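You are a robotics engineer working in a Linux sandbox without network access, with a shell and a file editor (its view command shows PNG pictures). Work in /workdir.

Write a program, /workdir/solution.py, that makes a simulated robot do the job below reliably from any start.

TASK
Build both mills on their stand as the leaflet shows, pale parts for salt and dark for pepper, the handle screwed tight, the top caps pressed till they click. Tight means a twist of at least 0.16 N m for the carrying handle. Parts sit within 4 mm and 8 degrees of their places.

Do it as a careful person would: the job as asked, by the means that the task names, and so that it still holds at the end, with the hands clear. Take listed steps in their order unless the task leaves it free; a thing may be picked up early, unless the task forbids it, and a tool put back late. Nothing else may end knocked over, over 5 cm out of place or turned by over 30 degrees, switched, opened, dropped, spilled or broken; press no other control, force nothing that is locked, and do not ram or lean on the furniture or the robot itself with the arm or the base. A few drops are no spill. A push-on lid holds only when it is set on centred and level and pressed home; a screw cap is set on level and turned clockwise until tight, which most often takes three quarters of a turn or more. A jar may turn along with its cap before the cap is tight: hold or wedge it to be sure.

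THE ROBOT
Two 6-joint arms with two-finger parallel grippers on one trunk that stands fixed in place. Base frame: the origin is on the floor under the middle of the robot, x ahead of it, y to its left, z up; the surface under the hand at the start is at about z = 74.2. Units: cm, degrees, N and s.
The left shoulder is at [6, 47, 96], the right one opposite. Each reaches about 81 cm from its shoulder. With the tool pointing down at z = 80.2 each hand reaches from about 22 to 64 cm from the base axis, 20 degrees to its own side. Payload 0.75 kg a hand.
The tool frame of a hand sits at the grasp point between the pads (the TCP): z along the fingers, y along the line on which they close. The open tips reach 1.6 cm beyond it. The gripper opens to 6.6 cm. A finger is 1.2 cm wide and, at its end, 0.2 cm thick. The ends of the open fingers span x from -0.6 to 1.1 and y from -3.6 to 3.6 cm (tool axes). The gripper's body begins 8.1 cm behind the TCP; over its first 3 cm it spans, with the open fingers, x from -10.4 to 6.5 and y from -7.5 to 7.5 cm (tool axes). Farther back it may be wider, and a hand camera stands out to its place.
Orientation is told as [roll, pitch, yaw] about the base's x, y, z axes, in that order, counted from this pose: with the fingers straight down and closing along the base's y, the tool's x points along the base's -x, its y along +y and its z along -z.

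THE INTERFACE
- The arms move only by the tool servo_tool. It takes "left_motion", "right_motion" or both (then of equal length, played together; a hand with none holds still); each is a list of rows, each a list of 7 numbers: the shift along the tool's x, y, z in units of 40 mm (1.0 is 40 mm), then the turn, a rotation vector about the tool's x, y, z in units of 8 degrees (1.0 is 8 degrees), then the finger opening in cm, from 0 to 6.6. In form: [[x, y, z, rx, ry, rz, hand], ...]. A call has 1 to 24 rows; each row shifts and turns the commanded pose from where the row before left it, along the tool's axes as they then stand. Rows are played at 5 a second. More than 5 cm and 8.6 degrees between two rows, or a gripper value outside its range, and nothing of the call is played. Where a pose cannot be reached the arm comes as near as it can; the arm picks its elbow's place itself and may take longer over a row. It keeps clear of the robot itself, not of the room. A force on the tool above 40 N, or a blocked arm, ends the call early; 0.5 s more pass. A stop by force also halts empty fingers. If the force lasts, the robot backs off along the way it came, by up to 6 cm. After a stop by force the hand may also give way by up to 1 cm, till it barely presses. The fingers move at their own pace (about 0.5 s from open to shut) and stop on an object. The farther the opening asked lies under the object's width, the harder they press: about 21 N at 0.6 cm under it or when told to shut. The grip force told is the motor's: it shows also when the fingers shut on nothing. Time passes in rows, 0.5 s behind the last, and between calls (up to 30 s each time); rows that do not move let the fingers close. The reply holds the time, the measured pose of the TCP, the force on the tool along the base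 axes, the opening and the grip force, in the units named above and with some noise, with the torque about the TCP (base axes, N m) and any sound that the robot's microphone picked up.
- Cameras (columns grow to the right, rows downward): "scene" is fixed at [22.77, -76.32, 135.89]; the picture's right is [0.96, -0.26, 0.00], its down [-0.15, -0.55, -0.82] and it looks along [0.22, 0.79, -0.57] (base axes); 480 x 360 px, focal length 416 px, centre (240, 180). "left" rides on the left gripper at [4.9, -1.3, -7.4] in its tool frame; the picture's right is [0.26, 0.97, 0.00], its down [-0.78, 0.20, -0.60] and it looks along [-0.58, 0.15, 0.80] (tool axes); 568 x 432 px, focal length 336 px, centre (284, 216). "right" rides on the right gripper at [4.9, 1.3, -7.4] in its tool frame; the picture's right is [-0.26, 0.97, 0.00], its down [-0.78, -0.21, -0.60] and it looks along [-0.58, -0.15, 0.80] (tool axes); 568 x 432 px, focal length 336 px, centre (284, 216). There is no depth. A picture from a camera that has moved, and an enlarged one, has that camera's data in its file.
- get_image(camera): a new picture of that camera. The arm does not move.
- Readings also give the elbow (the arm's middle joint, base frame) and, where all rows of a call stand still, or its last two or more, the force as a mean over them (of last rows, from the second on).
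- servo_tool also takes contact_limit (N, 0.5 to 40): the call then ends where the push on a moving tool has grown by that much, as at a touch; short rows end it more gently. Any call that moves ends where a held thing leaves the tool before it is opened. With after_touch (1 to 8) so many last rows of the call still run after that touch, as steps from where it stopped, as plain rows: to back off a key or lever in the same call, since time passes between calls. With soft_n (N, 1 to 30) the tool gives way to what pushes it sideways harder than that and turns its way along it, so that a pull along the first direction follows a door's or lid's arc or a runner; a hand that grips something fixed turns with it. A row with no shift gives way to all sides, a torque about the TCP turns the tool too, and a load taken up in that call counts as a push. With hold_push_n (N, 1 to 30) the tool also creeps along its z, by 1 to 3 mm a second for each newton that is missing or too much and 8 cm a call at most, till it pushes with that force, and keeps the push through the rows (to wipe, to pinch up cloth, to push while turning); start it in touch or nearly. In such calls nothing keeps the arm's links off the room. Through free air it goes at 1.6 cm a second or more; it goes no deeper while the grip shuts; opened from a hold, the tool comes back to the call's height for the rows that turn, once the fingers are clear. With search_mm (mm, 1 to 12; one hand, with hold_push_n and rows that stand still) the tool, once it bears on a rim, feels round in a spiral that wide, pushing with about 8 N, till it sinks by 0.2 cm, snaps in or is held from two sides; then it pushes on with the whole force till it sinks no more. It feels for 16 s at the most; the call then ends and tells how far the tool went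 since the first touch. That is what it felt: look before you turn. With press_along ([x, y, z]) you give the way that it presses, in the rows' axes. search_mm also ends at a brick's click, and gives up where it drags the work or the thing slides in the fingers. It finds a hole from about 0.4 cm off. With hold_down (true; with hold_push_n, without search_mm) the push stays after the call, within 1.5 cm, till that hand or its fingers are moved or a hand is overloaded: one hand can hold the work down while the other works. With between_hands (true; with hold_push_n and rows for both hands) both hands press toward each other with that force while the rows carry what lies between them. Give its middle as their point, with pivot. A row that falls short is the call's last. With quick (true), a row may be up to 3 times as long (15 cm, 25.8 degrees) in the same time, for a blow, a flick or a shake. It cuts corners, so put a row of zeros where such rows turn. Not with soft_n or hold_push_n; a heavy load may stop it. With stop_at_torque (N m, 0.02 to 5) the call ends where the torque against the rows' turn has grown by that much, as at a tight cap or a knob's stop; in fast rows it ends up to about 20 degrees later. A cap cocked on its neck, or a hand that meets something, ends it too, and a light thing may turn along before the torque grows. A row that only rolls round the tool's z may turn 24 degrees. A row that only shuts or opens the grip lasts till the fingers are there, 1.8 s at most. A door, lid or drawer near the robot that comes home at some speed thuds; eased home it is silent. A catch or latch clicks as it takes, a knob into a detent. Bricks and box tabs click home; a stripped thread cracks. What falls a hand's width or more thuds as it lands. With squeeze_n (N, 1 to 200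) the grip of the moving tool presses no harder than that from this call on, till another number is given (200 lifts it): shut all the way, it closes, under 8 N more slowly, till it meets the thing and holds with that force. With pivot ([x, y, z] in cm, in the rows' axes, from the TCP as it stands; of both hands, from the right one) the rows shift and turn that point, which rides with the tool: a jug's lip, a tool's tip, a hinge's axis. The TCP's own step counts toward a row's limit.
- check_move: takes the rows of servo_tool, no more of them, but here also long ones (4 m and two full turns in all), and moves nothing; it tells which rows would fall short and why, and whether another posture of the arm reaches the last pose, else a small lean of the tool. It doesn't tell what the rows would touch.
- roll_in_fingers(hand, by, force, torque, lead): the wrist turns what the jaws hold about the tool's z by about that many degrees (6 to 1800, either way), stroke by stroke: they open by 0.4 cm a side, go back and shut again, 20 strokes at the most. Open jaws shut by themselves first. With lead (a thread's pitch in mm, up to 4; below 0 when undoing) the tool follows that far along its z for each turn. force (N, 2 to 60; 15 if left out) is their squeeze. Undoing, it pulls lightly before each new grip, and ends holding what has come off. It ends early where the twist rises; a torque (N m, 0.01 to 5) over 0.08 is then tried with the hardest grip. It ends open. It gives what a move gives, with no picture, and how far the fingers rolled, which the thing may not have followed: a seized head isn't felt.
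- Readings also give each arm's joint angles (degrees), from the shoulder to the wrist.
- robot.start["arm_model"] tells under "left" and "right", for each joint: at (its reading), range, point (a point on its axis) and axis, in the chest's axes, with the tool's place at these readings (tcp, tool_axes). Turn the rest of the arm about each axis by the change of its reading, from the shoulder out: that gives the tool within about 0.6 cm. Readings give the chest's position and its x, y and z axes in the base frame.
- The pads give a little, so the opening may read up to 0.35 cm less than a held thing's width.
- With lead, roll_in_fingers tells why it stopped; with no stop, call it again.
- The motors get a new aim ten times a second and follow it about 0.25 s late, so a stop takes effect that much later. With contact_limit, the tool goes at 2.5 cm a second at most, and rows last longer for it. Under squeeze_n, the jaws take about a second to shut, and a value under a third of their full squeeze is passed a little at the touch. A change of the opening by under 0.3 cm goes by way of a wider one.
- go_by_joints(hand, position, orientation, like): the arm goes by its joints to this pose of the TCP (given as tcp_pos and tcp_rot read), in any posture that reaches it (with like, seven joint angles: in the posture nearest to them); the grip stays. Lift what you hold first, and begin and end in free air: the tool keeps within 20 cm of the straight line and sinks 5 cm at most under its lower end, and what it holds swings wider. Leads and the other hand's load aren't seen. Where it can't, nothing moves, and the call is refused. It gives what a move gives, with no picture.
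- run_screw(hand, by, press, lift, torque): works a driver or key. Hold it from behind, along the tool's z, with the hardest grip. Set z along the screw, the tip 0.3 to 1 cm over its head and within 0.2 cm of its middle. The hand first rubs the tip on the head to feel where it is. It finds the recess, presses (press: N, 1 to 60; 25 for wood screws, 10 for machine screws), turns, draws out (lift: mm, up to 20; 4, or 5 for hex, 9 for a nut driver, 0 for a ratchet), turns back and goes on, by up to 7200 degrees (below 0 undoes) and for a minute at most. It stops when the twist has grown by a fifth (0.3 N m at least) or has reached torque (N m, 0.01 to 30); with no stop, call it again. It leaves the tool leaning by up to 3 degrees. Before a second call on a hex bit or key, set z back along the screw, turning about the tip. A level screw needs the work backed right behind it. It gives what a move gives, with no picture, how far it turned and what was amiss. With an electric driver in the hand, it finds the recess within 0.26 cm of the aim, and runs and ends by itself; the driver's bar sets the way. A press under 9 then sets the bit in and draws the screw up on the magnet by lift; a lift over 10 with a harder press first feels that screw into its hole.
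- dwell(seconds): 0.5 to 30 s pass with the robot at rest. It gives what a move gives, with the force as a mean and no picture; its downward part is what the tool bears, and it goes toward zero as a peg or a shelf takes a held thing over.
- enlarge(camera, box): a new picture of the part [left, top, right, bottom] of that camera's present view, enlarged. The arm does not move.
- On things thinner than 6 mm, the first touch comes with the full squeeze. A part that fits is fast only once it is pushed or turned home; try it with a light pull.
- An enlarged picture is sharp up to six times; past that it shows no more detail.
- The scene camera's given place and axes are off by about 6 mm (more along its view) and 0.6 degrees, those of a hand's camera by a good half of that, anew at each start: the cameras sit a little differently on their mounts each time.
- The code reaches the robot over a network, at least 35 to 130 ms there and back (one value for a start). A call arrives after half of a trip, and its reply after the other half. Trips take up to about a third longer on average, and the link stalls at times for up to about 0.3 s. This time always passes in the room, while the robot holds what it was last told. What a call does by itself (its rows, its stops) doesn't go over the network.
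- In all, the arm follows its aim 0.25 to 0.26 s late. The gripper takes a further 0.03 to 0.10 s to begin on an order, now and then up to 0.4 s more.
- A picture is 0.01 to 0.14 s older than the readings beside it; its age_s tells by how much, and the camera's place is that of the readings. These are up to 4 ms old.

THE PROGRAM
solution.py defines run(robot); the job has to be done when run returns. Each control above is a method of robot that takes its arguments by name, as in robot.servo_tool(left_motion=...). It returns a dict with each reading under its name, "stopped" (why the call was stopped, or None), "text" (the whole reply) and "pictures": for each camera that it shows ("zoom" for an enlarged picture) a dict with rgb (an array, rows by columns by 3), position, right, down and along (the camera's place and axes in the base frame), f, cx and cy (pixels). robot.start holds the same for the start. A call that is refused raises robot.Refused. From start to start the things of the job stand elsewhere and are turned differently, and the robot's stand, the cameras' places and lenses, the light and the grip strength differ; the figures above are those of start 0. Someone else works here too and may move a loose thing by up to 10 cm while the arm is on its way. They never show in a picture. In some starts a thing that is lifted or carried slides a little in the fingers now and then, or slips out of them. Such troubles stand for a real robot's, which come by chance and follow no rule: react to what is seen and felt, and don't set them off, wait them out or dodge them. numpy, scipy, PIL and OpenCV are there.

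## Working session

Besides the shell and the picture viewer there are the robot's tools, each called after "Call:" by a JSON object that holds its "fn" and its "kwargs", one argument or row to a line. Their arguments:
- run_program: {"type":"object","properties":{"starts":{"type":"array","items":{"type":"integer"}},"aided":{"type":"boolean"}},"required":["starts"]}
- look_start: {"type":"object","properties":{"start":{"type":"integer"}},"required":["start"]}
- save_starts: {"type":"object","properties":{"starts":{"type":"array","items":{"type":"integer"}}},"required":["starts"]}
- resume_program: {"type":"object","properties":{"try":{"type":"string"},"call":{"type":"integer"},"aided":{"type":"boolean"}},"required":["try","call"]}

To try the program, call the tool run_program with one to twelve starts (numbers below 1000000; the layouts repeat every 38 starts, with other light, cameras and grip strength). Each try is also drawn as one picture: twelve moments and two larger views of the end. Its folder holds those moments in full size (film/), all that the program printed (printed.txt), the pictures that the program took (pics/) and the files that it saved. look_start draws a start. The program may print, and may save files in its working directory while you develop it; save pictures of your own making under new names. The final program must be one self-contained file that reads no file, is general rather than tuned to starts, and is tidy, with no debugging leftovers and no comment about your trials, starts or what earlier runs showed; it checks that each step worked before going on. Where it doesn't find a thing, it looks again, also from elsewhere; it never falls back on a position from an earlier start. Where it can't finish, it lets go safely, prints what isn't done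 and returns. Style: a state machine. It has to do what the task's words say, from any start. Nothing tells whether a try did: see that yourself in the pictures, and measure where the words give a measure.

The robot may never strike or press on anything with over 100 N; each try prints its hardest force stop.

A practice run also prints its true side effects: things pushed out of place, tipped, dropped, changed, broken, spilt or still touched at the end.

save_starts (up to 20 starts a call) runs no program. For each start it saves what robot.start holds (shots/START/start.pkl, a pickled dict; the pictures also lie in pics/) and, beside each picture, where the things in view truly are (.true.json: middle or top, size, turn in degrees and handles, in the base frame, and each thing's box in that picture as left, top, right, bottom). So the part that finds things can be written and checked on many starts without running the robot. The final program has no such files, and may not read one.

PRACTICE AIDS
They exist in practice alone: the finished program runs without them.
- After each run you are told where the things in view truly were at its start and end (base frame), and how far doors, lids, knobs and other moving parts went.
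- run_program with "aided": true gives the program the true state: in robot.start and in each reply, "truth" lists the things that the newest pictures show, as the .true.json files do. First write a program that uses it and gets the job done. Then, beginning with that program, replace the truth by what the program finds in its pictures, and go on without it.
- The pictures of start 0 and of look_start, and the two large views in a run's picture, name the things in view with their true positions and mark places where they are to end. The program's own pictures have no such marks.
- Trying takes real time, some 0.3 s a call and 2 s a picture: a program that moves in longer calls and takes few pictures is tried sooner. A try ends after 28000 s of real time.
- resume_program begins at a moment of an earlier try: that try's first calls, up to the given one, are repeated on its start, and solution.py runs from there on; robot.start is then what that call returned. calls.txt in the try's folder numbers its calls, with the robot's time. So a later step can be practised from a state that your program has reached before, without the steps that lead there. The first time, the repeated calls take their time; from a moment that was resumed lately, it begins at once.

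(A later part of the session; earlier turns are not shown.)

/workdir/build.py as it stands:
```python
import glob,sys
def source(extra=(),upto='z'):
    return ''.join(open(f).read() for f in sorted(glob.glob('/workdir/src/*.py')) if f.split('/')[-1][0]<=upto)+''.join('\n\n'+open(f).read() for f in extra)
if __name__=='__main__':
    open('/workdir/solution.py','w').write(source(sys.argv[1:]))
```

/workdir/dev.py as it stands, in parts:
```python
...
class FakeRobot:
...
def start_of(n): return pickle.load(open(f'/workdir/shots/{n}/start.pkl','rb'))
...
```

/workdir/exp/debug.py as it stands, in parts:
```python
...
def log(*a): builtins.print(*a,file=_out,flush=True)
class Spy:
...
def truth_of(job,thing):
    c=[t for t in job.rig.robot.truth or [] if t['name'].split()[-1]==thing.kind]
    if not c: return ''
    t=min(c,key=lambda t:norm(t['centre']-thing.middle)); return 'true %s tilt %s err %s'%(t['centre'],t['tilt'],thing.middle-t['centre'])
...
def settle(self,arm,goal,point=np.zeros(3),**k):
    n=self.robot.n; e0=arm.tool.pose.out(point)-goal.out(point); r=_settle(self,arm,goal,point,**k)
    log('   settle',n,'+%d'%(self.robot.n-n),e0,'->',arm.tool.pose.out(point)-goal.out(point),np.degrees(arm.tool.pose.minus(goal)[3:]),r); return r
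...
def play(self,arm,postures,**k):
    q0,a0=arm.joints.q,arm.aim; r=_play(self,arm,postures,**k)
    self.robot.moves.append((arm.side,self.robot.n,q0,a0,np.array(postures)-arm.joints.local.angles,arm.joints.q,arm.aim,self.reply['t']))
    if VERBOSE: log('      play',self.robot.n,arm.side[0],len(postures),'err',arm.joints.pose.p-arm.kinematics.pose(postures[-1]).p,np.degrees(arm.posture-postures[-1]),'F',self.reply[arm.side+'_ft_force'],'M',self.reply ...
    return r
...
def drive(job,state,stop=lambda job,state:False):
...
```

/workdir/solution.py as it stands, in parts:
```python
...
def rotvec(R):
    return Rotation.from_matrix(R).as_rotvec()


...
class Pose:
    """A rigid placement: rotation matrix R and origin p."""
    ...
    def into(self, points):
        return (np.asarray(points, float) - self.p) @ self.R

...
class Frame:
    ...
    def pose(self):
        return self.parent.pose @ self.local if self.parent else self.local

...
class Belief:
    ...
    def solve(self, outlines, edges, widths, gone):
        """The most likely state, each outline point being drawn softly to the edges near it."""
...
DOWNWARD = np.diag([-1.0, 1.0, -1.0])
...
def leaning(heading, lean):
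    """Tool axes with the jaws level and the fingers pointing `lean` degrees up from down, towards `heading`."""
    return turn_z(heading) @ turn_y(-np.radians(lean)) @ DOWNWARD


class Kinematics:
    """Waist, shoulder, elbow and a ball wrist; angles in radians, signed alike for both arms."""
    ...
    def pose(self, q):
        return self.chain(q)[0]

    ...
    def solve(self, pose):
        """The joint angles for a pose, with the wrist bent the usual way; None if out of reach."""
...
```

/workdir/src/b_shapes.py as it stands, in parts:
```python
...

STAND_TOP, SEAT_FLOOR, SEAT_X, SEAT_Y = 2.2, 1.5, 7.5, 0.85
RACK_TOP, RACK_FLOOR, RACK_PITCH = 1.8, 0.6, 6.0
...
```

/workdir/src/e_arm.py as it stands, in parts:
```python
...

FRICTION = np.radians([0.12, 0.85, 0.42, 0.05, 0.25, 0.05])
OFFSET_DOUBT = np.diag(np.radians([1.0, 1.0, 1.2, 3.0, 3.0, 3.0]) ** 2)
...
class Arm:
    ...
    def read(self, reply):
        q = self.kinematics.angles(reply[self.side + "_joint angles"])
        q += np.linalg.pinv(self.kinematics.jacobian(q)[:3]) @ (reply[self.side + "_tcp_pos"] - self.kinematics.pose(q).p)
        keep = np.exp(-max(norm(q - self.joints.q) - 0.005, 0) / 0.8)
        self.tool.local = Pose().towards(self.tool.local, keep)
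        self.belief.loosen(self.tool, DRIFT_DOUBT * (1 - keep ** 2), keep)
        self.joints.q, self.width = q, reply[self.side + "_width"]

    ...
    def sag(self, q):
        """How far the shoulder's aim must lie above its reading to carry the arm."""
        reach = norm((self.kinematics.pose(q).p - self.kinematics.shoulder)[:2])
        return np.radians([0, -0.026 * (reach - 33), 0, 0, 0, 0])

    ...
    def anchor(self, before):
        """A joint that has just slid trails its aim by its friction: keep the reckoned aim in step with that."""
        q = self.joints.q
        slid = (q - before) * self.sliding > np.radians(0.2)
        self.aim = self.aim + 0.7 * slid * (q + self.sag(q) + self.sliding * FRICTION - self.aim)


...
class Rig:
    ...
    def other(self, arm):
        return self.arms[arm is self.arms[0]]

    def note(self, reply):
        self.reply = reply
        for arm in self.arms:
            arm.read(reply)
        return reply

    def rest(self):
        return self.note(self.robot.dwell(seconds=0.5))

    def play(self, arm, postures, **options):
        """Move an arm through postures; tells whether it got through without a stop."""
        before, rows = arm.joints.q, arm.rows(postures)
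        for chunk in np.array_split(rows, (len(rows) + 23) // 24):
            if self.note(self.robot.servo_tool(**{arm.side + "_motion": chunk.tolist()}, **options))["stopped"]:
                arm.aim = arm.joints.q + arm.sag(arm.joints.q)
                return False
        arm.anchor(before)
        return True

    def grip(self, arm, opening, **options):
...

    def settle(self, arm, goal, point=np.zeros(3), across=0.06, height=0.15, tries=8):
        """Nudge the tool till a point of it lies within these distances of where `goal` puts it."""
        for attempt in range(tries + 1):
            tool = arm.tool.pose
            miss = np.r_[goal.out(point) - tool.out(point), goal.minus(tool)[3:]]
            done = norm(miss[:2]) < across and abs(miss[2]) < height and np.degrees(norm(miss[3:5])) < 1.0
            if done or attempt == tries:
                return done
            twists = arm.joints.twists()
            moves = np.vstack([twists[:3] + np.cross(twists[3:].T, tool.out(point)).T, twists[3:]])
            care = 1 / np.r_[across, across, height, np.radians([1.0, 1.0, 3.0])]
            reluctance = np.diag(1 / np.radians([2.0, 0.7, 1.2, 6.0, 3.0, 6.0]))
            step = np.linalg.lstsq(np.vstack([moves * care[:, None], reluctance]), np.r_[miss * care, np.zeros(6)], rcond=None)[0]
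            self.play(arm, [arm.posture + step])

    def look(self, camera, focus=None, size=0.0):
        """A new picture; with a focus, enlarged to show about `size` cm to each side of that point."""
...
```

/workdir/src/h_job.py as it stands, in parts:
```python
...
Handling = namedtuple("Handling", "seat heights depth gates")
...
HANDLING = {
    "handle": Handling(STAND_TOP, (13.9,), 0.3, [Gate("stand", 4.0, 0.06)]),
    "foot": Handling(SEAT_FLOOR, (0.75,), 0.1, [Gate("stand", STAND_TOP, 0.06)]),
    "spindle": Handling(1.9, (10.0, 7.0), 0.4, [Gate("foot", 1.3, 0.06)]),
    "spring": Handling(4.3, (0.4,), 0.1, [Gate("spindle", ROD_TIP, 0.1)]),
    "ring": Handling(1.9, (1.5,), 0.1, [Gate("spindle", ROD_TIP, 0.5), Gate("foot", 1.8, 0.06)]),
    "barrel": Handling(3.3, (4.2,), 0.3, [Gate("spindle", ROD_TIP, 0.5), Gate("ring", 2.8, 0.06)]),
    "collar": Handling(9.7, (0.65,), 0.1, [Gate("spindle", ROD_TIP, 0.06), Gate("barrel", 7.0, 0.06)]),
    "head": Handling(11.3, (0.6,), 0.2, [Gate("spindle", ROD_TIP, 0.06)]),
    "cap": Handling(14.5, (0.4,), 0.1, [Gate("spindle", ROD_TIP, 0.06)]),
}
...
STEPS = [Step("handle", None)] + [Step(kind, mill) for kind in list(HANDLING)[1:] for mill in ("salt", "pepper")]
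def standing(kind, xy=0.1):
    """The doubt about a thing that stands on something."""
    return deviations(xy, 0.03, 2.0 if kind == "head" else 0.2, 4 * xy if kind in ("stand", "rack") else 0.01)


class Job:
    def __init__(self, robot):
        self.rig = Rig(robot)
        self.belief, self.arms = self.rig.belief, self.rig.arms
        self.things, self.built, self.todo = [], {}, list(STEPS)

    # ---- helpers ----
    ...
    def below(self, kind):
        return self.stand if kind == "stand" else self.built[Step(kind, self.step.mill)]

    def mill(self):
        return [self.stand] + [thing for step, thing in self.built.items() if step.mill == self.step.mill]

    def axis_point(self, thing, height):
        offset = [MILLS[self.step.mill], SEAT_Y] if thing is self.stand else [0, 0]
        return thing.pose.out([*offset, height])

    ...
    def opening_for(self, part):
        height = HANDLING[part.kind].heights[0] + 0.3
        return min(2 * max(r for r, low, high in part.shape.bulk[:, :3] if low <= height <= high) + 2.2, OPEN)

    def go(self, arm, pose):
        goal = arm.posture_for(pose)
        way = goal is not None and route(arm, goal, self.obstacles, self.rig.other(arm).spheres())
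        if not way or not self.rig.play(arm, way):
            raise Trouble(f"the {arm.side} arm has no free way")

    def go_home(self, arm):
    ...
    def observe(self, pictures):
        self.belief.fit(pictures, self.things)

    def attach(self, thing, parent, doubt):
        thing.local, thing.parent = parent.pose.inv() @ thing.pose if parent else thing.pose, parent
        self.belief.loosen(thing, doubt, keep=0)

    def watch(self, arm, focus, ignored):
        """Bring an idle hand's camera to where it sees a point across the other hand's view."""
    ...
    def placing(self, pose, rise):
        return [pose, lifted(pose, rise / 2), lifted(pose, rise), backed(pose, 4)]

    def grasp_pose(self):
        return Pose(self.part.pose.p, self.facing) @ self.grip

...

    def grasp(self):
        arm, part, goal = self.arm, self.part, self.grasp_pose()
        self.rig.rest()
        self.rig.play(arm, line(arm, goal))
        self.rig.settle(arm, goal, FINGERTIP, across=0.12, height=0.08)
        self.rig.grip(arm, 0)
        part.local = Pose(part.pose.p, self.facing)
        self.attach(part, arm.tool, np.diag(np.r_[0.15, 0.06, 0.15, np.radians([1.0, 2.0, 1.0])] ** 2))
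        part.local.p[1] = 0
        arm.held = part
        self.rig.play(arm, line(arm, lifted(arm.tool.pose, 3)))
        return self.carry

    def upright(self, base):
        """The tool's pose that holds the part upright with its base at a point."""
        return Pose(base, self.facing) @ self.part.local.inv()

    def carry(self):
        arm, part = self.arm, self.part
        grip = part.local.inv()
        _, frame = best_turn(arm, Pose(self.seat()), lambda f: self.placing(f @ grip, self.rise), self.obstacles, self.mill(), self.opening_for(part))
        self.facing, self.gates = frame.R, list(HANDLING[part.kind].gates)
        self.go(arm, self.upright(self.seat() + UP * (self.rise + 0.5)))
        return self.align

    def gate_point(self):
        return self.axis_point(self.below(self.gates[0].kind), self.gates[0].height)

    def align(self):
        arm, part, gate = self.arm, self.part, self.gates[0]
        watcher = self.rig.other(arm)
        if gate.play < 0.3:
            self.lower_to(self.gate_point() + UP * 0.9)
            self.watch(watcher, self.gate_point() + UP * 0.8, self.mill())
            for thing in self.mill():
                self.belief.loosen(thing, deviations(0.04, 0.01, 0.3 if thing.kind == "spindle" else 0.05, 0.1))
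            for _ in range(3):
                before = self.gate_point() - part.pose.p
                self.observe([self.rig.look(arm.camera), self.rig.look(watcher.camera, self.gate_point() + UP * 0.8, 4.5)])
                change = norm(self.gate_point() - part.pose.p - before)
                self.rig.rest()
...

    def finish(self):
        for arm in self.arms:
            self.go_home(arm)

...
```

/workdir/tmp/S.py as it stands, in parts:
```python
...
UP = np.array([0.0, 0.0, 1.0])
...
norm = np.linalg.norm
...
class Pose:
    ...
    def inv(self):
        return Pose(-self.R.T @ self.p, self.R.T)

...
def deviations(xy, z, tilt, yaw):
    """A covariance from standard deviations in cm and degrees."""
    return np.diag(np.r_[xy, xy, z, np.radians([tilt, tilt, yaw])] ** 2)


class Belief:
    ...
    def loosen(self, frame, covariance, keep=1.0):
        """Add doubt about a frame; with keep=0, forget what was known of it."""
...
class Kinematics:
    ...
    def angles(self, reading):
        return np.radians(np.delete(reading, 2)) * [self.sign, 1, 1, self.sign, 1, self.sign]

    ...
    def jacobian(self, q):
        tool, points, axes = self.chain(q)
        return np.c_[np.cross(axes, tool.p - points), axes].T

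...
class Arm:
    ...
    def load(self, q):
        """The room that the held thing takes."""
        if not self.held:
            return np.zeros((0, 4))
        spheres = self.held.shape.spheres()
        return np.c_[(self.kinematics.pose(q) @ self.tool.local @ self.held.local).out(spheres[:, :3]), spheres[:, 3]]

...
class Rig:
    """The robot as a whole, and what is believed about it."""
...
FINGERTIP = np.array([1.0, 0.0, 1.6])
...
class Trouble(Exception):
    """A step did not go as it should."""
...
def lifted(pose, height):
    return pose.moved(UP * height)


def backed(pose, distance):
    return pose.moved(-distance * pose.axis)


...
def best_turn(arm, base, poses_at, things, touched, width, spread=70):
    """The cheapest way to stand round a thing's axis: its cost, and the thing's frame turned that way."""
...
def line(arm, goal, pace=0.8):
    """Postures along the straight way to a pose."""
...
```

```bash
cd /workdir && cat > exp/fric2.py <<'E'
import pickle
def tcp_of(r,s): return Pose(r[s+'_tcp_pos'],Rotation.from_euler('xyz',r[s+'_tcp_rot'],degrees=True).as_matrix()@DOWNWARD)
def row(a,b,w): return [float(v) for v in np.r_[a.into(b.p)/4,np.degrees(rotvec(a.R.T@b.R))/8,w]]
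def run(robot):
    st=robot.start; sides=('left','right')
    K={s:Kinematics(st['arm_model'][s],np.array(st['chest position'])) for s in sides}
    cmd={s:tcp_of(st,s) for s in sides}; LOG=[]
    def path(qs,tag):
        rows={}
        for s in sides:
            rows[s+'_motion']=[]
            for q in qs[s]:
                p=K[s].pose(q); rows[s+'_motion'].append(row(cmd[s],p,6.6)); cmd[s]=p
        r=robot.servo_tool(**rows); LOG.append((tag,{s:np.array(qs[s]) for s in sides},r)); pickle.dump(LOG,open('log.pkl','wb')); return r
    def go(qs,n,tag,still=0): return path({s:list(np.linspace(K[s].solve(cmd[s]),qs[s],n+1)[1:])+[qs[s]]*still for s in sides},tag)
    rng=np.random.default_rng(0)
    AMP=np.radians([0.3,1.3,0.7,0.2,0.45,0.2])
    for b,(p,h,l) in enumerate((([46,-16,82],38,25),([52,-12,92],42,45))):
        base={s:K[s].solve(Pose(np.array(p)*[1,g,1]+[0,0,8],leaning(h*g,l))) for s,g in zip(sides,(-1,1))}
        go(base,14,('base',b))
        for mode,n,still in (('step',1,0),('ramp',5,0),('rampstill',3,3)):
            for k in range(14):
                q={s:base[s]+AMP*(-1)**(k//2)*(0.8+0.5*(k%2)+0.2*rng.normal(size=6)) for s in sides}
                r=go(q,n,(mode,b),still)
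        for mode,wave in (('d1',[1,-.9,.75,-.6,.45,-.3,.15,0]),('d2',[.9,.9,-.75,-.75,.55,.55,-.35,-.35,.15,0])):
            for k in range(12):
                q={s:base[s]+np.radians(0.4*rng.normal(size=6)) for s in sides}
                path({s:[q[s]+AMP*w for w in wave] for s in sides},(mode,b))
E
python3 - <<'E'
import sys; sys.path.insert(0,'/workdir')
import build
open('/workdir/solution.py','w').write(build.source(['/workdir/exp/fric2.py']))
E
```

```text
(no output)
```

Call:
{"fn": "run_program", "kwargs": {
  "starts": [0]
}}

```text
start 0: the program ran to its end; ended at 235 s after 134 calls; force stops 0; side effects: none; picture: runs/013_start0/film.png
truly, at the start (base frame, cm): mill stand middle [49.2, -5.5, 76.1], turned -90.0 degrees; mill foot middle [30.3, 2.5, 75.0], turned -44.0 degrees; salt spindle middle [61.5, 0.5, 81.5], turned -90.0 degrees; mill spring middle [39.4, -7.0, 75.1], turned -65.0 degrees; grinding ring middle [30.5, 16.7, 75.6], turned -164.0 degrees; mill barrel middle [60.9, 12.2, 77.6], turned -173.0 degrees; guide collar middle [39.2, 16.7, 75.0], turned -98.0 degrees; salt head middle [51.9, 17.7, 75.7], turned -77.0 degrees; mill foot middle [32.0, -6.5, 75.0], turned -90.0 degrees; pepper spindle middle [61.5, -5.5, 81.5], turned -90.0 degrees; mill spring middle [32.8, -27.1, 75.1], turned 34.0 degrees; grinding ring middle [37.7, -18.3, 75.6], turned 87.0 degrees; mill barrel middle [59.1, -19.6, 77.6], turned -67.0 degrees; guide collar middle [40.0, 1.4, 75.0], turned -4.0 degrees; pepper head middle [49.9, -22.4, 75.7], turned 89.0 degrees; carrying handle middle [62.5, -26.2, 82.4], turned -108.0 degrees
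truly, at the end (base frame, cm): mill stand middle [49.2, -5.5, 76.1], turned -90.0 degrees; mill foot middle [30.3, 2.5, 75.0], turned -44.0 degrees; salt spindle middle [61.5, 0.5, 81.5], turned -90.0 degrees; mill spring middle [39.4, -7.0, 75.1], turned -65.0 degrees; grinding ring middle [30.5, 16.7, 75.6], turned -164.0 degrees; mill barrel middle [60.9, 12.2, 77.6], turned -173.0 degrees; guide collar middle [39.2, 16.7, 75.0], turned -98.0 degrees; salt head middle [51.9, 17.7, 75.7], turned -77.0 degrees; mill foot middle [32.0, -6.5, 75.0], turned -90.0 degrees; pepper spindle middle [61.5, -5.5, 81.5], turned -90.0 degrees; mill spring middle [32.8, -27.1, 75.1], turned 34.0 degrees; grinding ring middle [37.7, -18.3, 75.6], turned 87.0 degrees; mill barrel middle [59.1, -19.6, 77.6], turned -67.0 degrees; guide collar middle [40.0, 1.4, 75.0], turned -4.0 degrees; pepper head middle [49.9, -22.4, 75.7], turned 89.0 degrees; carrying handle middle [62.5, -26.2, 82.4], turned -108.0 degrees
```

```bash
cd /workdir && cat > t16.py <<'E'
from dev import *
st=start_of(0); LOG=pickle.load(open('runs/013_start0/log.pkl','rb'))
for a in Rig(FakeRobot(st)).arms:
    K=a.kinematics; G={}; last=None
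    for tag,c,r in LOG:
        q=K.angles(r[a.side+'_joint angles']); p=np.array(r[a.side+'_tcp_pos'])
        q=q+np.linalg.pinv(K.jacobian(q)[:3])@(p-K.pose(q).p)
        G.setdefault(tag,[]).append(np.r_[np.degrees(c[a.side][-1]-q),K.pose(c[a.side][-1]).p-p])
    for tag,v in G.items():
        v=np.array(v)
        if tag[0] in('d1','d2'): print(a.side,tag,'mean',v.mean(0),'sd',v.std(0))
        elif tag[0]!='base':
            k=np.arange(len(v)); sg=(-1)**(k//2)
            F=(v*sg[:,None]).mean(0); res=v-v.mean(0)-sg[:,None]*F
            print(a.side,tag,'mean',v.mean(0)[:6],'F',F[:6],'sd',res.std(0))
E
python3 t16.py
```

```text
left ('step', 0) mean [-0.03 -0.23 -0.1   0.35 -0.04 -0.23] F [0.12 1.13 0.3  0.05 0.21 0.06] sd [0.09 0.17 0.25 0.22 0.16 0.14 0.1  0.08 0.12]
left ('ramp', 0) mean [-0.04 -0.27  0.09  0.42 -0.28 -0.35] F [ 0.1   1.06  0.3   0.14  0.12 -0.12] sd [0.07 0.16 0.14 0.18 0.11 0.22 0.07 0.07 0.17]
left ('rampstill', 0) mean [ 0.04 -0.23  0.14  0.17 -0.42  0.05] F [ 0.1   1.02  0.2   0.17  0.15 -0.11] sd [0.13 0.21 0.21 0.18 0.2  0.23 0.1  0.15 0.27]
left ('d1', 0) mean [-0.07 -0.54  0.12  0.37 -0.4  -0.28  0.1  -0.06  0.46] sd [0.07 0.33 0.15 0.24 0.13 0.3  0.07 0.05 0.27]
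left ('d2', 0) mean [ 0.02 -0.38  0.06  0.21 -0.31 -0.07  0.13 -0.01  0.34] sd [0.1  0.15 0.16 0.18 0.15 0.15 0.07 0.09 0.16]
left ('step', 1) mean [-0.03 -0.38  0.35  0.32 -0.57 -0.16] F [ 0.13  1.03  0.4   0.2   0.16 -0.03] sd [0.15 0.21 0.26 0.43 0.19 0.46 0.05 0.11 0.28]
left ('ramp', 1) mean [-0.03 -0.39  0.06  0.21 -0.36 -0.14] F [ 0.11  1.02  0.31  0.08  0.15 -0.09] sd [0.09 0.18 0.16 0.27 0.2  0.27 0.07 0.06 0.22]
left ('rampstill', 1) mean [-0.09 -0.35  0.16  0.27 -0.53 -0.18] F [ 0.08  1.01  0.22  0.2   0.13 -0.15] sd [0.06 0.21 0.16 0.21 0.21 0.18 0.06 0.07 0.29]
left ('d1', 1) mean [-0.21 -0.5   0.01  0.36 -0.45 -0.35 -0.02 -0.15  0.59] sd [0.1  0.33 0.17 0.31 0.24 0.39 0.06 0.09 0.39]
left ('d2', 1) mean [-0.13 -0.59  0.06  0.38 -0.32 -0.37 -0.02 -0.05  0.62] sd [0.08 0.12 0.19 0.28 0.18 0.3  0.07 0.06 0.18]
right ('step', 0) mean [-0.09 -0.39  0.22  0.08 -0.24 -0.12] F [0.13 0.95 0.57 0.09 0.1  0.08] sd [0.14 0.19 0.25 0.21 0.21 0.35 0.07 0.1  0.1 ]
right ('ramp', 0) mean [-0.1  -0.46  0.09  0.04 -0.2  -0.01] F [0.11 0.89 0.36 0.1  0.11 0.05] sd [0.09 0.19 0.21 0.13 0.15 0.27 0.15 0.09 0.26]
right ('rampstill', 0) mean [-0.04 -0.53  0.29  0.08 -0.33 -0.04] F [0.11 0.87 0.41 0.01 0.14 0.11] sd [0.06 0.13 0.21 0.15 0.2  0.15 0.13 0.03 0.18]
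right ('d1', 0) mean [-0.09 -0.82  0.17  0.07 -0.1  -0.    0.06 -0.03  0.64] sd [0.07 0.25 0.19 0.18 0.08 0.26 0.1  0.06 0.24]
right ('d2', 0) mean [-0.08 -0.68 -0.01  0.07  0.04 -0.03  0.09 -0.01  0.6 ] sd [0.09 0.12 0.15 0.19 0.12 0.22 0.09 0.06 0.1 ]
right ('step', 1) mean [-0.12 -0.53 -0.1   0.09  0.13 -0.09] F [ 0.06  0.87  0.43  0.27  0.25 -0.22] sd [0.12 0.27 0.35 0.35 0.19 0.43 0.11 0.09 0.41]
right ('ramp', 1) mean [-0.11 -0.57 -0.13  0.11  0.21 -0.02] F [0.08 0.9  0.36 0.09 0.16 0.04] sd [0.08 0.33 0.15 0.27 0.17 0.35 0.08 0.06 0.37]
right ('rampstill', 1) mean [-0.12 -0.51 -0.29 -0.01  0.24  0.09] F [ 0.04  0.87  0.25  0.22  0.19 -0.14] sd [0.07 0.26 0.2  0.28 0.28 0.34 0.08 0.05 0.32]
right ('d1', 1) mean [-0.09 -0.83 -0.33 -0.07  0.35  0.13  0.05 -0.07  1.  ] sd [0.1  0.38 0.3  0.28 0.2  0.35 0.07 0.08 0.46]
right ('d2', 1) mean [-0.01 -0.79 -0.16 -0.31  0.19  0.48  0.01 -0.06  0.86] sd [0.08 0.15 0.21 0.36 0.16 0.38 0.08 0.07 0.11]
```

```bash
cd /workdir && python3 - <<'E'
import re
p='src/e_arm.py'; s=open(p).read()
s=s.replace("FRICTION = np.radians([0.12, 0.85, 0.42, 0.05, 0.25, 0.05])","FRICTION = np.radians([0.1, 0.95, 0.3, 0.06, 0.15, 0.02])")
s=s.replace("""        self.aim = self.aim + 0.7 * slid * (q + self.sag(q) + self.sliding * FRICTION - self.aim)""",
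"""        trust = min(0.3 + 2 * norm(q - before), 0.7)
        self.aim = self.aim + trust * slid * (q + self.sag(q) + self.sliding * FRICTION - self.aim)""")
s=s.replace("""    def play(self, arm, postures, **options):
        \"\"\"Move an arm through postures; tells whether it got through without a stop.\"\"\"
        before, rows = arm.joints.q, arm.rows(postures)
        for chunk in np.array_split(rows, (len(rows) + 23) // 24):
            if self.note(self.robot.servo_tool(**{arm.side + "_motion": chunk.tolist()}, **options))["stopped"]:
                arm.aim = arm.joints.q + arm.sag(arm.joints.q)
                return False
        arm.anchor(before)
        return True
""","""    def play(self, arm, postures, touching=False, **options):
        \"\"\"Move an arm through postures; tells whether it got through without a stop.\"\"\"
        before, rows = arm.joints.q, arm.rows(postures)
        for chunk in np.array_split(rows, (len(rows) + 23) // 24):
            if self.note(self.robot.servo_tool(**{arm.side + "_motion": chunk.tolist()}, **options))["stopped"]:
                arm.aim = arm.joints.q.copy()
                return False
        if not touching:
            arm.anchor(before)
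        return True
""")
s=s.replace("""            self.play(arm, [arm.posture + step])""","""            self.play(arm, [arm.posture + step / 2, arm.posture + step])""")
s=s.replace("across=0.06, height=0.15, tries=8","across=0.1, height=0.2, tries=5")
open(p,'w').write(s)
p='src/b_shapes.py'; s=open(p).read()
s=s.replace("STAND_TOP, SEAT_FLOOR, SEAT_X, SEAT_Y = 2.2, 1.5, 7.5, 0.85","STAND_TOP, SEAT_FLOOR, SEAT_X, SEAT_Y = 2.2, 1.6, 7.5, 0.85")
open(p,'w').write(s)
p='src/h_job.py'; s=open(p).read()
for a,b in (("Handling(1.9, (10","Handling(2.0, (10"),("Handling(4.3,","Handling(4.4,"),("Handling(1.9, (1.5","Handling(2.0, (1.5"),("Handling(3.3,","Handling(3.4,"),("Handling(9.7,","Handling(9.8,"),("Handling(11.3,","Handling(11.4,"),("Handling(14.5,","Handling(14.6,")): s=s.replace(a,b)
i=s.index("    def grasp(self):"); j=s.index("    def finish(self):")
s=s[:i]+'''    def grasp(self):
        arm, part, goal = self.arm, self.part, self.grasp_pose()
        self.rig.rest()
        self.rig.play(arm, line(arm, goal))
        self.rig.settle(arm, goal, FINGERTIP, across=0.15, height=0.12)
        self.rig.grip(arm, 0)
        part.local = Pose(part.pose.p, self.facing)
        self.attach(part, arm.tool, np.diag(np.r_[0.15, 0.06, 0.15, np.radians([1.0, 2.0, 1.0])] ** 2))
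        part.local.p[1] = 0
        arm.held, self.held_width = part, arm.width
        self.move(arm, line(arm, lifted(arm.tool.pose, 3)))
        return self.carry

    def move(self, arm, postures, **options):
        through = self.rig.play(arm, postures, **options)
        if self.arm.held and self.arm.width < self.held_width - 0.3:
            raise Trouble(f"the {self.part.kind} slipped out")
        if not through:
            raise Trouble(self.rig.reply["stopped"])

    def upright(self, base):
        """The tool's pose that holds the part upright with its base at a point."""
        return Pose(base, self.facing) @ self.part.local.inv()

    def carry(self):
        arm, part = self.arm, self.part
        grip = part.local.inv()
        _, frame = best_turn(arm, Pose(self.seat()), lambda f: self.placing(f @ grip, self.rise), self.obstacles, self.mill(), self.opening_for(part))
        self.facing, self.gates, self.misses = frame.R, list(HANDLING[part.kind].gates), 0
        self.go(arm, self.upright(self.seat() + UP * (self.rise + 0.5)))
        return self.align

    def gate_point(self):
        return self.axis_point(self.below(self.gates[0].kind), self.gates[0].height)

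    def align(self):
        arm, part, gate = self.arm, self.part, self.gates[0]
        watcher = self.rig.other(arm)
        if gate.play > 0.3:
            self.rig.settle(arm, self.upright(self.gate_point() + UP * 1.5), part.local.p, across=gate.play, height=0.7)
            return self.thread
        self.lower_to(self.gate_point() + UP * 1.0)
        if not self.misses:
            self.watch(watcher, self.gate_point() + UP * 0.8, self.mill())
        self.belief.loosen(part, deviations(0.1, 0.1, 1.0, 1.0))
        for thing in self.mill():
            self.belief.loosen(thing, deviations(0.05, 0.01, 0.3 if thing.kind == "spindle" else 0.05, 0.1))
        for _ in range(3):
            before = self.gate_point() - part.pose.p
            self.observe([self.rig.look(arm.camera), self.rig.look(watcher.camera, self.gate_point() + UP * 0.8, 4.5)])
            change = norm(self.gate_point() - part.pose.p - before)
            self.rig.rest()
            self.rig.settle(arm, self.upright(self.gate_point() + UP * 0.5), part.local.p, across=gate.play)
            if change < 0.25:
                break
        return self.thread

    def lower_to(self, base, **options):
        """Take the held part down to a point, in stages."""
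        arm, part = self.arm, self.part
        start = part.pose.p
        count = int(norm(base - start) / 3.0) + 1
        for k in range(count):
            self.move(arm, line(arm, self.upright(start + (base - start) * (k + 1) / count), 0.4), **options)

    def thread(self):
        part, gate = self.part, self.gate_point()
        depth = min(1.1, gate[2] - self.seat()[2] + 0.4)
        self.lower_to(gate - UP * depth, touching=True)
        if part.pose.p[2] > gate[2] - 0.28:
            self.misses += 1
            if self.misses > 3:
                raise Trouble(f"the {part.kind} does not go on")
            return self.align
        self.gates.pop(0)
        self.misses = 0
        return self.align if self.gates else self.lower

    def lower(self):
        arm, part = self.arm, self.part
        guide = self.below(HANDLING[part.kind].gates[-1].kind)
        seat = self.axis_point(guide, self.seat()[2] - guide.pose.p[2])
        if part.pose.p[2] > seat[2] + 1.5:
            self.lower_to(seat + UP * 1.0)
        if part.pose.p[2] > seat[2] + 0.15:
            self.lower_to(seat - UP * 0.3, touching=True)
        return self.release

    def release(self):
        arm, part = self.arm, self.part
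        self.rig.grip(arm, self.opening_for(part))
        arm.held = None
        self.attach(part, self.stand, deviations(0.1, 0.15, 1.0, 0.01))
        self.built[self.step] = part
        self.move(arm, line(arm, backed(arm.tool.pose, 4)))
        return self.inspect

    def inspect(self):
        self.observe([self.rig.look(self.arm.camera), self.rig.look(self.rig.other(self.arm).camera, self.part.middle, 8)])
        self.todo.pop(0)
        return self.choose

'''+s[j:]
s=s.replace("""        if not way or not self.rig.play(arm, way):
            raise Trouble(f"the {arm.side} arm has no free way")
""","""        if not way:
            raise Trouble(f"the {arm.side} arm has no free way")
        self.move(arm, way)
""").replace("        self.things, self.built, self.todo = [], {}, list(STEPS)\n","        self.things, self.built, self.todo, self.arm = [], {}, list(STEPS), self.arms[0]\n").replace("0.06)","0.1)")
open(p,'w').write(s)
E
cat > exp/r1.py <<'E'
def advance(self,state):
    try: return state()
    except Trouble as e:
        log('TROUBLE',e); self.troubles=getattr(self,'troubles',0)+1
        if self.troubles>6: raise
        arm,part=self.arm,self.part
        if arm.held and arm.width>self.held_width-.3:
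            if self.gates and state.__name__ in('thread','align'): self.gates=[]; return self.release
            raise
        arm.held=None; self.rig.grip(arm,self.opening_for(part)); self.rig.play(arm,line(arm,backed(arm.tool.pose,1))); self.rig.rest(); self.rig.play(arm,line(arm,backed(arm.tool.pose,5)))
        self.attach(part,None,standing(part.kind,.2)); self.rig.look(arm.camera)
        t=min([t for t in self.rig.robot.truth if t['name'].split()[-1]==part.kind],key=lambda t:norm((t['centre']-part.middle)[:2])); log('refound',t)
        part.local=Pose(t['centre']-UP*part.shape.height/2)
        if t['tilt']>10: self.todo.pop(0)
        return self.choose
Job.advance=advance
_thread=Job.thread
def thread(self):
    g=self.gate_point(); k=self.gates[0].kind; p0=self.part.pose.p-g; r=_thread(self); log('   THREAD',self.part.kind,k,p0,'->',self.part.pose.p-g,'above seat %.2f'%(self.part.pose.p[2]-self.seat()[2]),r.__name__); return r
Job.thread=thread
_release=Job.release
def release(self):
    log('   RELEASE',self.part.kind,self.part.pose.p-self.seat()); return _release(self)
Job.release=release
_inspect=Job.inspect
def inspect(self):
    s=self.seat(); r=_inspect(self); log('   RESULT',self.part.kind,self.part.pose.p-s,'stand',self.stand.pose.p,truth_of(self,self.part)); return r
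Job.inspect=inspect
def run(robot):
    job=Job(Spy(robot)); job.todo=STEPS[1:-2]
    drive(job,job.survey)
E
python3 build.py exp/debug.py exp/aided.py exp/r1.py
```

```text
(no output)
```

Call:
{"fn": "run_program", "kwargs": {
  "starts": [0,1,2],
  "aided": true
}}

```text
start 0: the program ran to its end; ended at 636 s after 447 calls; force stops 0; side effects: none; picture: runs/014_start0/film.png
truly, at the start (base frame, cm): mill stand middle [49.2, -5.5, 76.1], turned -90.0 degrees; mill foot middle [30.3, 2.5, 75.0], turned -44.0 degrees; salt spindle middle [61.5, 0.5, 81.5], turned -90.0 degrees; mill spring middle [39.4, -7.0, 75.1], turned -65.0 degrees; grinding ring middle [30.5, 16.7, 75.6], turned -164.0 degrees; mill barrel middle [60.9, 12.2, 77.6], turned -173.0 degrees; guide collar middle [39.2, 16.7, 75.0], turned -98.0 degrees; salt head middle [51.9, 17.7, 75.7], turned -77.0 degrees; mill foot middle [32.0, -6.5, 75.0], turned -90.0 degrees; pepper spindle middle [61.5, -5.5, 81.5], turned -90.0 degrees; mill spring middle [32.8, -27.1, 75.1], turned 34.0 degrees; grinding ring middle [37.7, -18.3, 75.6], turned 87.0 degrees; mill barrel middle [59.1, -19.6, 77.6], turned -67.0 degrees; guide collar middle [40.0, 1.4, 75.0], turned -4.0 degrees; pepper head middle [49.9, -22.4, 75.7], turned 89.0 degrees; carrying handle middle [62.5, -26.2, 82.4], turned -108.0 degrees
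truly, at the end (base frame, cm): mill stand middle [49.2, -5.5, 76.1], turned -90.0 degrees; mill foot middle [50.0, 2.0, 76.7], turned -28.0 degrees; salt spindle middle [47.0, 7.0, 78.3], turned -141.0 degrees; mill spring middle [34.5, 0.0, 75.1], turned -60.0 degrees; grinding ring middle [50.2, 1.7, 79.1], turned -142.0 degrees; mill barrel middle [50.5, 1.4, 81.4], turned 174.0 degrees; guide collar middle [50.8, 0.9, 85.0], turned -74.0 degrees; salt head middle [49.7, 2.1, 87.7], turned -89.0 degrees; mill foot middle [49.9, -13.0, 76.7], turned -107.0 degrees; pepper spindle middle [49.9, -13.0, 83.1], turned -87.0 degrees; mill spring middle [49.9, -13.1, 79.5], turned 39.0 degrees; grinding ring middle [49.9, -13.0, 77.6], turned 74.0 degrees; mill barrel middle [49.9, -13.0, 81.1], turned -16.0 degrees; guide collar middle [50.0, -13.0, 84.8], turned -19.0 degrees; pepper head middle [50.0, -12.9, 87.2], turned 88.0 degrees; carrying handle middle [62.5, -26.2, 82.4], turned -108.0 degrees

start 1: the program ran to its end; ended at 619 s after 426 calls; force stops 3, the hardest at 58 N; side effects: cd carafe tipped; cd carafe was pushed out of place; picture: runs/014_start1/film.png
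truly, at the start (base frame, cm): mill stand middle [45.8, -7.3, 76.1], turned -88.0 degrees; mill foot middle [34.8, -0.1, 75.0], turned -115.0 degrees; salt spindle middle [63.3, -0.4, 81.5], turned -89.0 degrees; mill spring middle [41.2, 7.2, 75.1], turned -124.0 degrees; grinding ring middle [35.1, 19.2, 75.4], turned -19.0 degrees; mill barrel middle [54.9, 19.5, 77.5], turned 93.0 degrees; guide collar middle [42.3, 12.7, 75.0], turned -91.0 degrees; salt head middle [51.1, 11.3, 75.7], turned -90.0 degrees; mill foot middle [36.0, -8.7, 75.0], turned -80.0 degrees; pepper spindle middle [63.4, -6.4, 81.5], turned -89.0 degrees; mill spring middle [30.2, -33.0, 75.1], turned 0.0 degrees; grinding ring middle [33.1, 8.5, 75.6], turned -60.0 degrees; mill barrel middle [64.1, -21.6, 77.6], turned -90.0 degrees; guide collar middle [37.6, -23.7, 75.0], turned -98.0 degrees; pepper head middle [55.7, -22.8, 75.7], turned -81.0 degrees; carrying handle middle [57.3, 7.4, 82.4], turned 164.0 degrees
truly, at the end (base frame, cm): mill stand middle [45.8, -7.3, 76.1], turned -88.0 degrees; mill foot middle [32.6, 1.8, 75.0], turned -102.0 degrees; salt spindle middle [46.2, 0.3, 82.7], turned -93.0 degrees; mill spring middle [46.1, 0.5, 79.1], turned -107.0 degrees; grinding ring middle [46.1, 0.2, 77.3], turned 36.0 degrees; mill barrel middle [46.2, 0.1, 79.3], turned 93.0 degrees; guide collar middle [46.2, 0.2, 83.1], turned -98.0 degrees; salt head middle [46.1, 0.3, 85.4], turned -71.0 degrees; mill foot middle [47.0, -14.8, 76.7], turned -94.0 degrees; pepper spindle middle [47.0, -14.8, 83.1], turned -108.0 degrees; mill spring middle [46.9, -14.9, 79.5], turned -69.0 degrees; grinding ring middle [47.1, -14.8, 77.6], turned -86.0 degrees; mill barrel middle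 [47.1, -14.8, 81.1], turned -96.0 degrees; guide collar middle [47.1, -14.7, 84.8], turned -75.0 degrees; pepper head middle [47.1, -14.8, 87.2], turned -99.0 degrees; carrying handle middle [57.3, 7.4, 82.4], turned 164.0 degrees

start 2: the program ran to its end; ended at 226 s after 160 calls; force stops 0; side effects: none; picture: runs/014_start2/film.png
truly, at the start (base frame, cm): mill stand middle [44.3, -0.5, 76.1], turned -90.0 degrees; mill foot middle [41.9, 24.7, 74.9], turned -88.0 degrees; salt spindle middle [55.5, 3.4, 81.5], turned -79.0 degrees; mill spring middle [32.3, -12.9, 75.1], turned -124.0 degrees; grinding ring middle [31.2, 22.2, 75.5], turned -80.0 degrees; mill barrel middle [54.5, 14.1, 77.6], turned 104.0 degrees; guide collar middle [44.0, 17.3, 75.0], turned -86.0 degrees; salt head middle [54.0, 22.0, 75.7], turned 86.0 degrees; mill foot middle [31.3, -0.9, 75.0], turned 117.0 degrees; pepper spindle middle [56.7, -2.5, 81.5], turned -79.0 degrees; mill spring middle [26.7, -9.0, 75.1], turned 131.0 degrees; mill barrel middle [56.1, -20.2, 77.6], turned -77.0 degrees; guide collar middle [38.7, -19.6, 75.0], turned -88.0 degrees; pepper head middle [47.6, -18.0, 75.7], turned -100.0 degrees; carrying handle middle [57.8, -8.4, 83.0], turned -79.0 degrees; top cap middle [34.6, 13.9, 75.0], turned -165.0 degrees
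truly, at the end (base frame, cm): mill stand middle [44.2, -0.5, 76.1], turned -90.0 degrees; mill foot middle [45.1, 6.8, 76.7], turned -101.0 degrees; salt spindle middle [45.1, 6.8, 83.0], turned -74.0 degrees; mill spring middle [32.3, -12.9, 75.1], turned -124.0 degrees; grinding ring middle [31.2, 22.2, 75.5], turned -80.0 degrees; mill barrel middle [54.5, 14.1, 77.6], turned 104.0 degrees; guide collar middle [44.0, 17.3, 75.0], turned -86.0 degrees; salt head middle [54.0, 22.0, 75.7], turned 86.0 degrees; mill foot middle [45.0, -7.8, 76.7], turned 101.0 degrees; pepper spindle middle [45.0, -7.8, 83.0], turned -55.0 degrees; mill spring middle [26.7, -9.0, 75.1], turned 131.0 degrees; grinding ring middle [27.5, -19.0, 75.6], turned 139.0 degrees; mill barrel middle [56.1, -20.2, 77.6], turned -77.0 degrees; guide collar middle [38.7, -19.6, 75.0], turned -88.0 degrees; pepper head middle [47.6, -18.0, 75.7], turned -100.0 degrees; carrying handle middle [57.8, -8.4, 83.0], turned -78.0 degrees
^
  File "solution.py", line 1173, in grasp
    self.move(arm, line(arm, lifted(arm.tool.pose, 3)))
                   ~~~~^^^^^^^^^^^^^^^^^^^^^^^^^^^^^^^
  File "solution.py", line 963, in line
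    raise Trouble("a straight move is out of reach")
<run_path>.Trouble: a straight move is out of reach
```

```bash
cd /workdir && grep -v "play " runs/014_start0/out.txt | cut -c1-210 | grep -E "plan|THREAD|RELEASE|RESULT|TROUBLE|!!|refound|choose"
```

```text
22 choose ('foot', 'salt') t=35 real=48 cpu=4
   plan left foot [30.2   2.49 74.12] lean 20 heading -61
   THREAD foot stand [ 0.03 -0.02  0.49] -> [ 0.08 -0.06 -0.76] above seat -0.16 lower
   RELEASE foot [ 0.07 -0.06 -0.16]
   RESULT foot [-0.   -0.05 -0.14] stand [49.21 -5.41 74.31] true [50.0, 1.9, 76.7] tilt 0 err [ 0.05  0.1  -0.03]
46 choose ('foot', 'pepper') t=66 real=94 cpu=7
   plan right foot [31.98 -6.49 74.1 ] lean 20 heading 57
   THREAD foot stand [-0.01 -0.01  0.45] -> [ 0.02  0.02 -0.62] above seat -0.02 lower
   RELEASE foot [ 0.01  0.02 -0.02]
   RESULT foot [ 0.05  0.   -0.15] stand [49.17 -5.47 74.33] true [50.0, -12.9, 76.7] tilt 0 err [ 0.07 -0.06 -0.03]
70 choose ('spindle', 'salt') t=101 real=139 cpu=10
   plan left spindle [61.5   0.57 74.65] lean 45 heading -40
   THREAD spindle foot [-0.02  0.08  0.51] -> [ 0.06 -0.08 -1.01] above seat -0.26 lower
   RELEASE spindle [ 0.07 -0.12 -0.26]
   RESULT spindle [ 0.03 -0.12 -0.19] stand [49.2  -5.47 74.35] true [50.1, 1.9, 83.0] tilt 0 err [-0.09 -0.   -0.02]
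92 choose ('spindle', 'pepper') t=133 real=179 cpu=12
   plan right spindle [61.5  -5.44 74.63] lean 35 heading 37
   THREAD spindle foot [-0.04 -0.02  0.43] -> [ 0.17  0.02 -0.88] above seat -0.12 lower
   RELEASE spindle [ 0.19  0.05 -0.12]
   RESULT spindle [ 0.13  0.03 -0.24] stand [49.19 -5.44 74.36] true [50.1, -12.9, 83.0] tilt 0 err [ 0.05  0.02 -0.09]
115 choose ('spring', 'salt') t=165 real=222 cpu=14
   plan left spring [39.37 -6.98 74.14] lean 40 heading -78
   THREAD spring spindle [-0.06  0.01  0.42] -> [ 0.12 -0.08 -0.45] above seat 10.58 lower
   RELEASE spring [ 0.55 -0.53  1.8 ]
   RESULT spring [ 0.57 -0.73  2.07] stand [49.28 -5.47 74.38] true [34.5, 0.0, 75.1] tilt 0 err [16.08  1.39  6.78]
146 choose ('spring', 'pepper') t=208 real=275 cpu=17
   plan right spring [ 32.82 -27.2   74.15] lean 40 heading 76
   THREAD spring spindle [ 0.02 -0.04  0.36] -> [ 0.2   0.15 -0.83] above seat 10.14 lower
   RELEASE spring [ 0.04  0.05 -0.28]
   RESULT spring [ 0.02 -0.04 -0.35] stand [49.25 -5.43 74.37] true [50.0, -13.1, 79.4] tilt 0 err [0.1  0.03 0.03]
174 choose ('ring', 'salt') t=251 real=329 cpu=19
   plan left ring [30.38 16.71 74.16] lean 45 heading -91
   THREAD ring spindle [-0.11  0.1   2.17] -> [-0.13  0.07 -1.17] above seat 12.29 align
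   THREAD ring foot [-0.01  0.02  0.6 ] -> [ 0.25 -0.45 -0.15] above seat 1.11 align
   THREAD ring foot [0.04 0.04 0.51] -> [ 0.2  -0.22 -0.2 ] above seat 1.07 align
   THREAD ring foot [-0.07 -0.05  0.55] -> [ 0.28 -0.43 -0.13] above seat 1.15 align
TROUBLE the ring does not go on
   RELEASE ring [ 0.37 -0.4   1.12]
   RESULT ring [ 0.24 -0.26  0.9 ] stand [49.2  -5.46 74.35] true [50.3, 1.5, 78.9] tilt 20 err [-0.12  0.31 -0.19]
237 choose ('ring', 'pepper') t=327 real=453 cpu=25
   plan right ring [ 37.69 -18.33  74.15] lean 45 heading 82
   THREAD ring spindle [-0.26 -0.06  1.93] -> [-0.1   0.11 -0.95] above seat 12.47 align
   THREAD ring foot [0.02 0.02 0.47] -> [-0.06 -0.13 -1.15] above seat 0.14 lower
   RELEASE ring [-0.   -0.04  0.14]
   RESULT ring [-0.   -0.06 -0.08] stand [49.21 -5.45 74.36] true [50.0, -13.1, 77.6] tilt 0 err [0.05 0.08 0.07]
265 choose ('barrel', 'salt') t=371 real=528 cpu=28
   plan left barrel [60.85 12.35 74.21] lean 40 heading -42
   THREAD barrel spindle [0.33 0.22 1.75] -> [-0.21  0.08 -0.8 ] above seat 11.26 align
   THREAD barrel ring [-0.07  0.01  0.36] -> [ 0.12 -0.29 -0.25] above seat 2.08 align
   THREAD barrel ring [-0.02  0.03  0.38] -> [ 0.14 -0.19 -0.23] above seat 2.10 align
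   THREAD barrel ring [-0.02  0.    0.46] -> [ 0.08 -0.23 -0.59] above seat 1.73 lower
   RELEASE barrel [ 0.76 -0.85  1.14]
   RESULT barrel [ 0.61 -0.81  1.16] stand [49.21 -5.45 74.36] true [50.6, 1.2, 82.5] tilt 7 err [ 0.09  0.01 -0.03]
307 choose ('barrel', 'pepper') t=429 real=637 cpu=32
   plan right barrel [ 59.17 -19.6   74.16] lean 25 heading -13
   THREAD barrel spindle [ 0.02 -0.2   2.18] -> [ 0.09  0.02 -1.14] above seat 10.89 align
   THREAD barrel ring [0.07 0.03 0.6 ] -> [-0.26 -0.09 -1.32] above seat 0.01 lower
   RELEASE barrel [-0.25 -0.14  0.01]
   RESULT barrel [-0.21 -0.17 -0.07] stand [49.22 -5.39 74.38] true [49.8, -13.1, 81.1] tilt 0 err [0.04 0.02 0.09]
334 choose ('collar', 'salt') t=476 real=714 cpu=35
   plan left collar [39.14 16.7  74.16] lean 25 heading -72
   THREAD collar spindle [-0.02  0.09  0.6 ] -> [ 0.01 -0.14 -1.02] above seat 4.64 align
   THREAD collar barrel [0.04 0.08 0.32] -> [ 0.18 -0.15 -0.64] above seat 1.13 lower
   RELEASE collar [ 1.05 -1.03  0.12]
   RESULT collar [ 0.85 -0.99 -0.28] stand [49.17 -5.49 74.38] true [50.8, 0.9, 85.1] tilt 9 err [-0.07  0.09 -0.35]
365 choose ('collar', 'pepper') t=516 real=788 cpu=38
   plan right collar [39.93  1.44 74.13] lean 30 heading 55
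   THREAD collar spindle [-0.06 -0.01  0.45] -> [-0.04 -0.04 -1.18] above seat 4.46 align
   THREAD collar barrel [-0.03  0.03  0.39] -> [ 0.14  0.13 -0.48] above seat 0.05 lower
   RELEASE collar [0.08 0.05 0.05]
   RESULT collar [ 0.11 -0.01 -0.06] stand [49.22 -5.44 74.37] true [49.9, -13.1, 84.8] tilt 0 err [0.06 0.1  0.08]
394 choose ('head', 'salt') t=557 real=902 cpu=42
   plan left head [51.9  17.76 74.21] lean 25 heading -32
   THREAD head spindle [0.02 0.02 0.49] -> [-0.09  0.04 -1.1 ] above seat 2.95 lower
   RELEASE head [-0.09  0.23  0.15]
   RESULT head [-0.18  0.25  0.4 ] stand [49.25 -5.42 74.37] true [49.7, 2.1, 87.7] tilt 9 err [-0.    0.08  0.15]
421 choose ('head', 'pepper') t=593 real=977 cpu=45
   plan right head [ 49.96 -22.47  74.18] lean 25 heading 39
   THREAD head spindle [-0.   -0.09  0.48] -> [ 0.07 -0.03 -1.01] above seat 3.02 lower
   RELEASE head [0.05 0.12 0.05]
   RESULT head [ 0.14  0.12 -0.02] stand [49.28 -5.37 74.37] true [50.0, -12.9, 87.2] tilt 0 err [0.04 0.02 0.11]
445 choose  t=628 real=1057 cpu=47
   plan right head [ 50.07 -12.87  85.71] lean 25 heading 38
```

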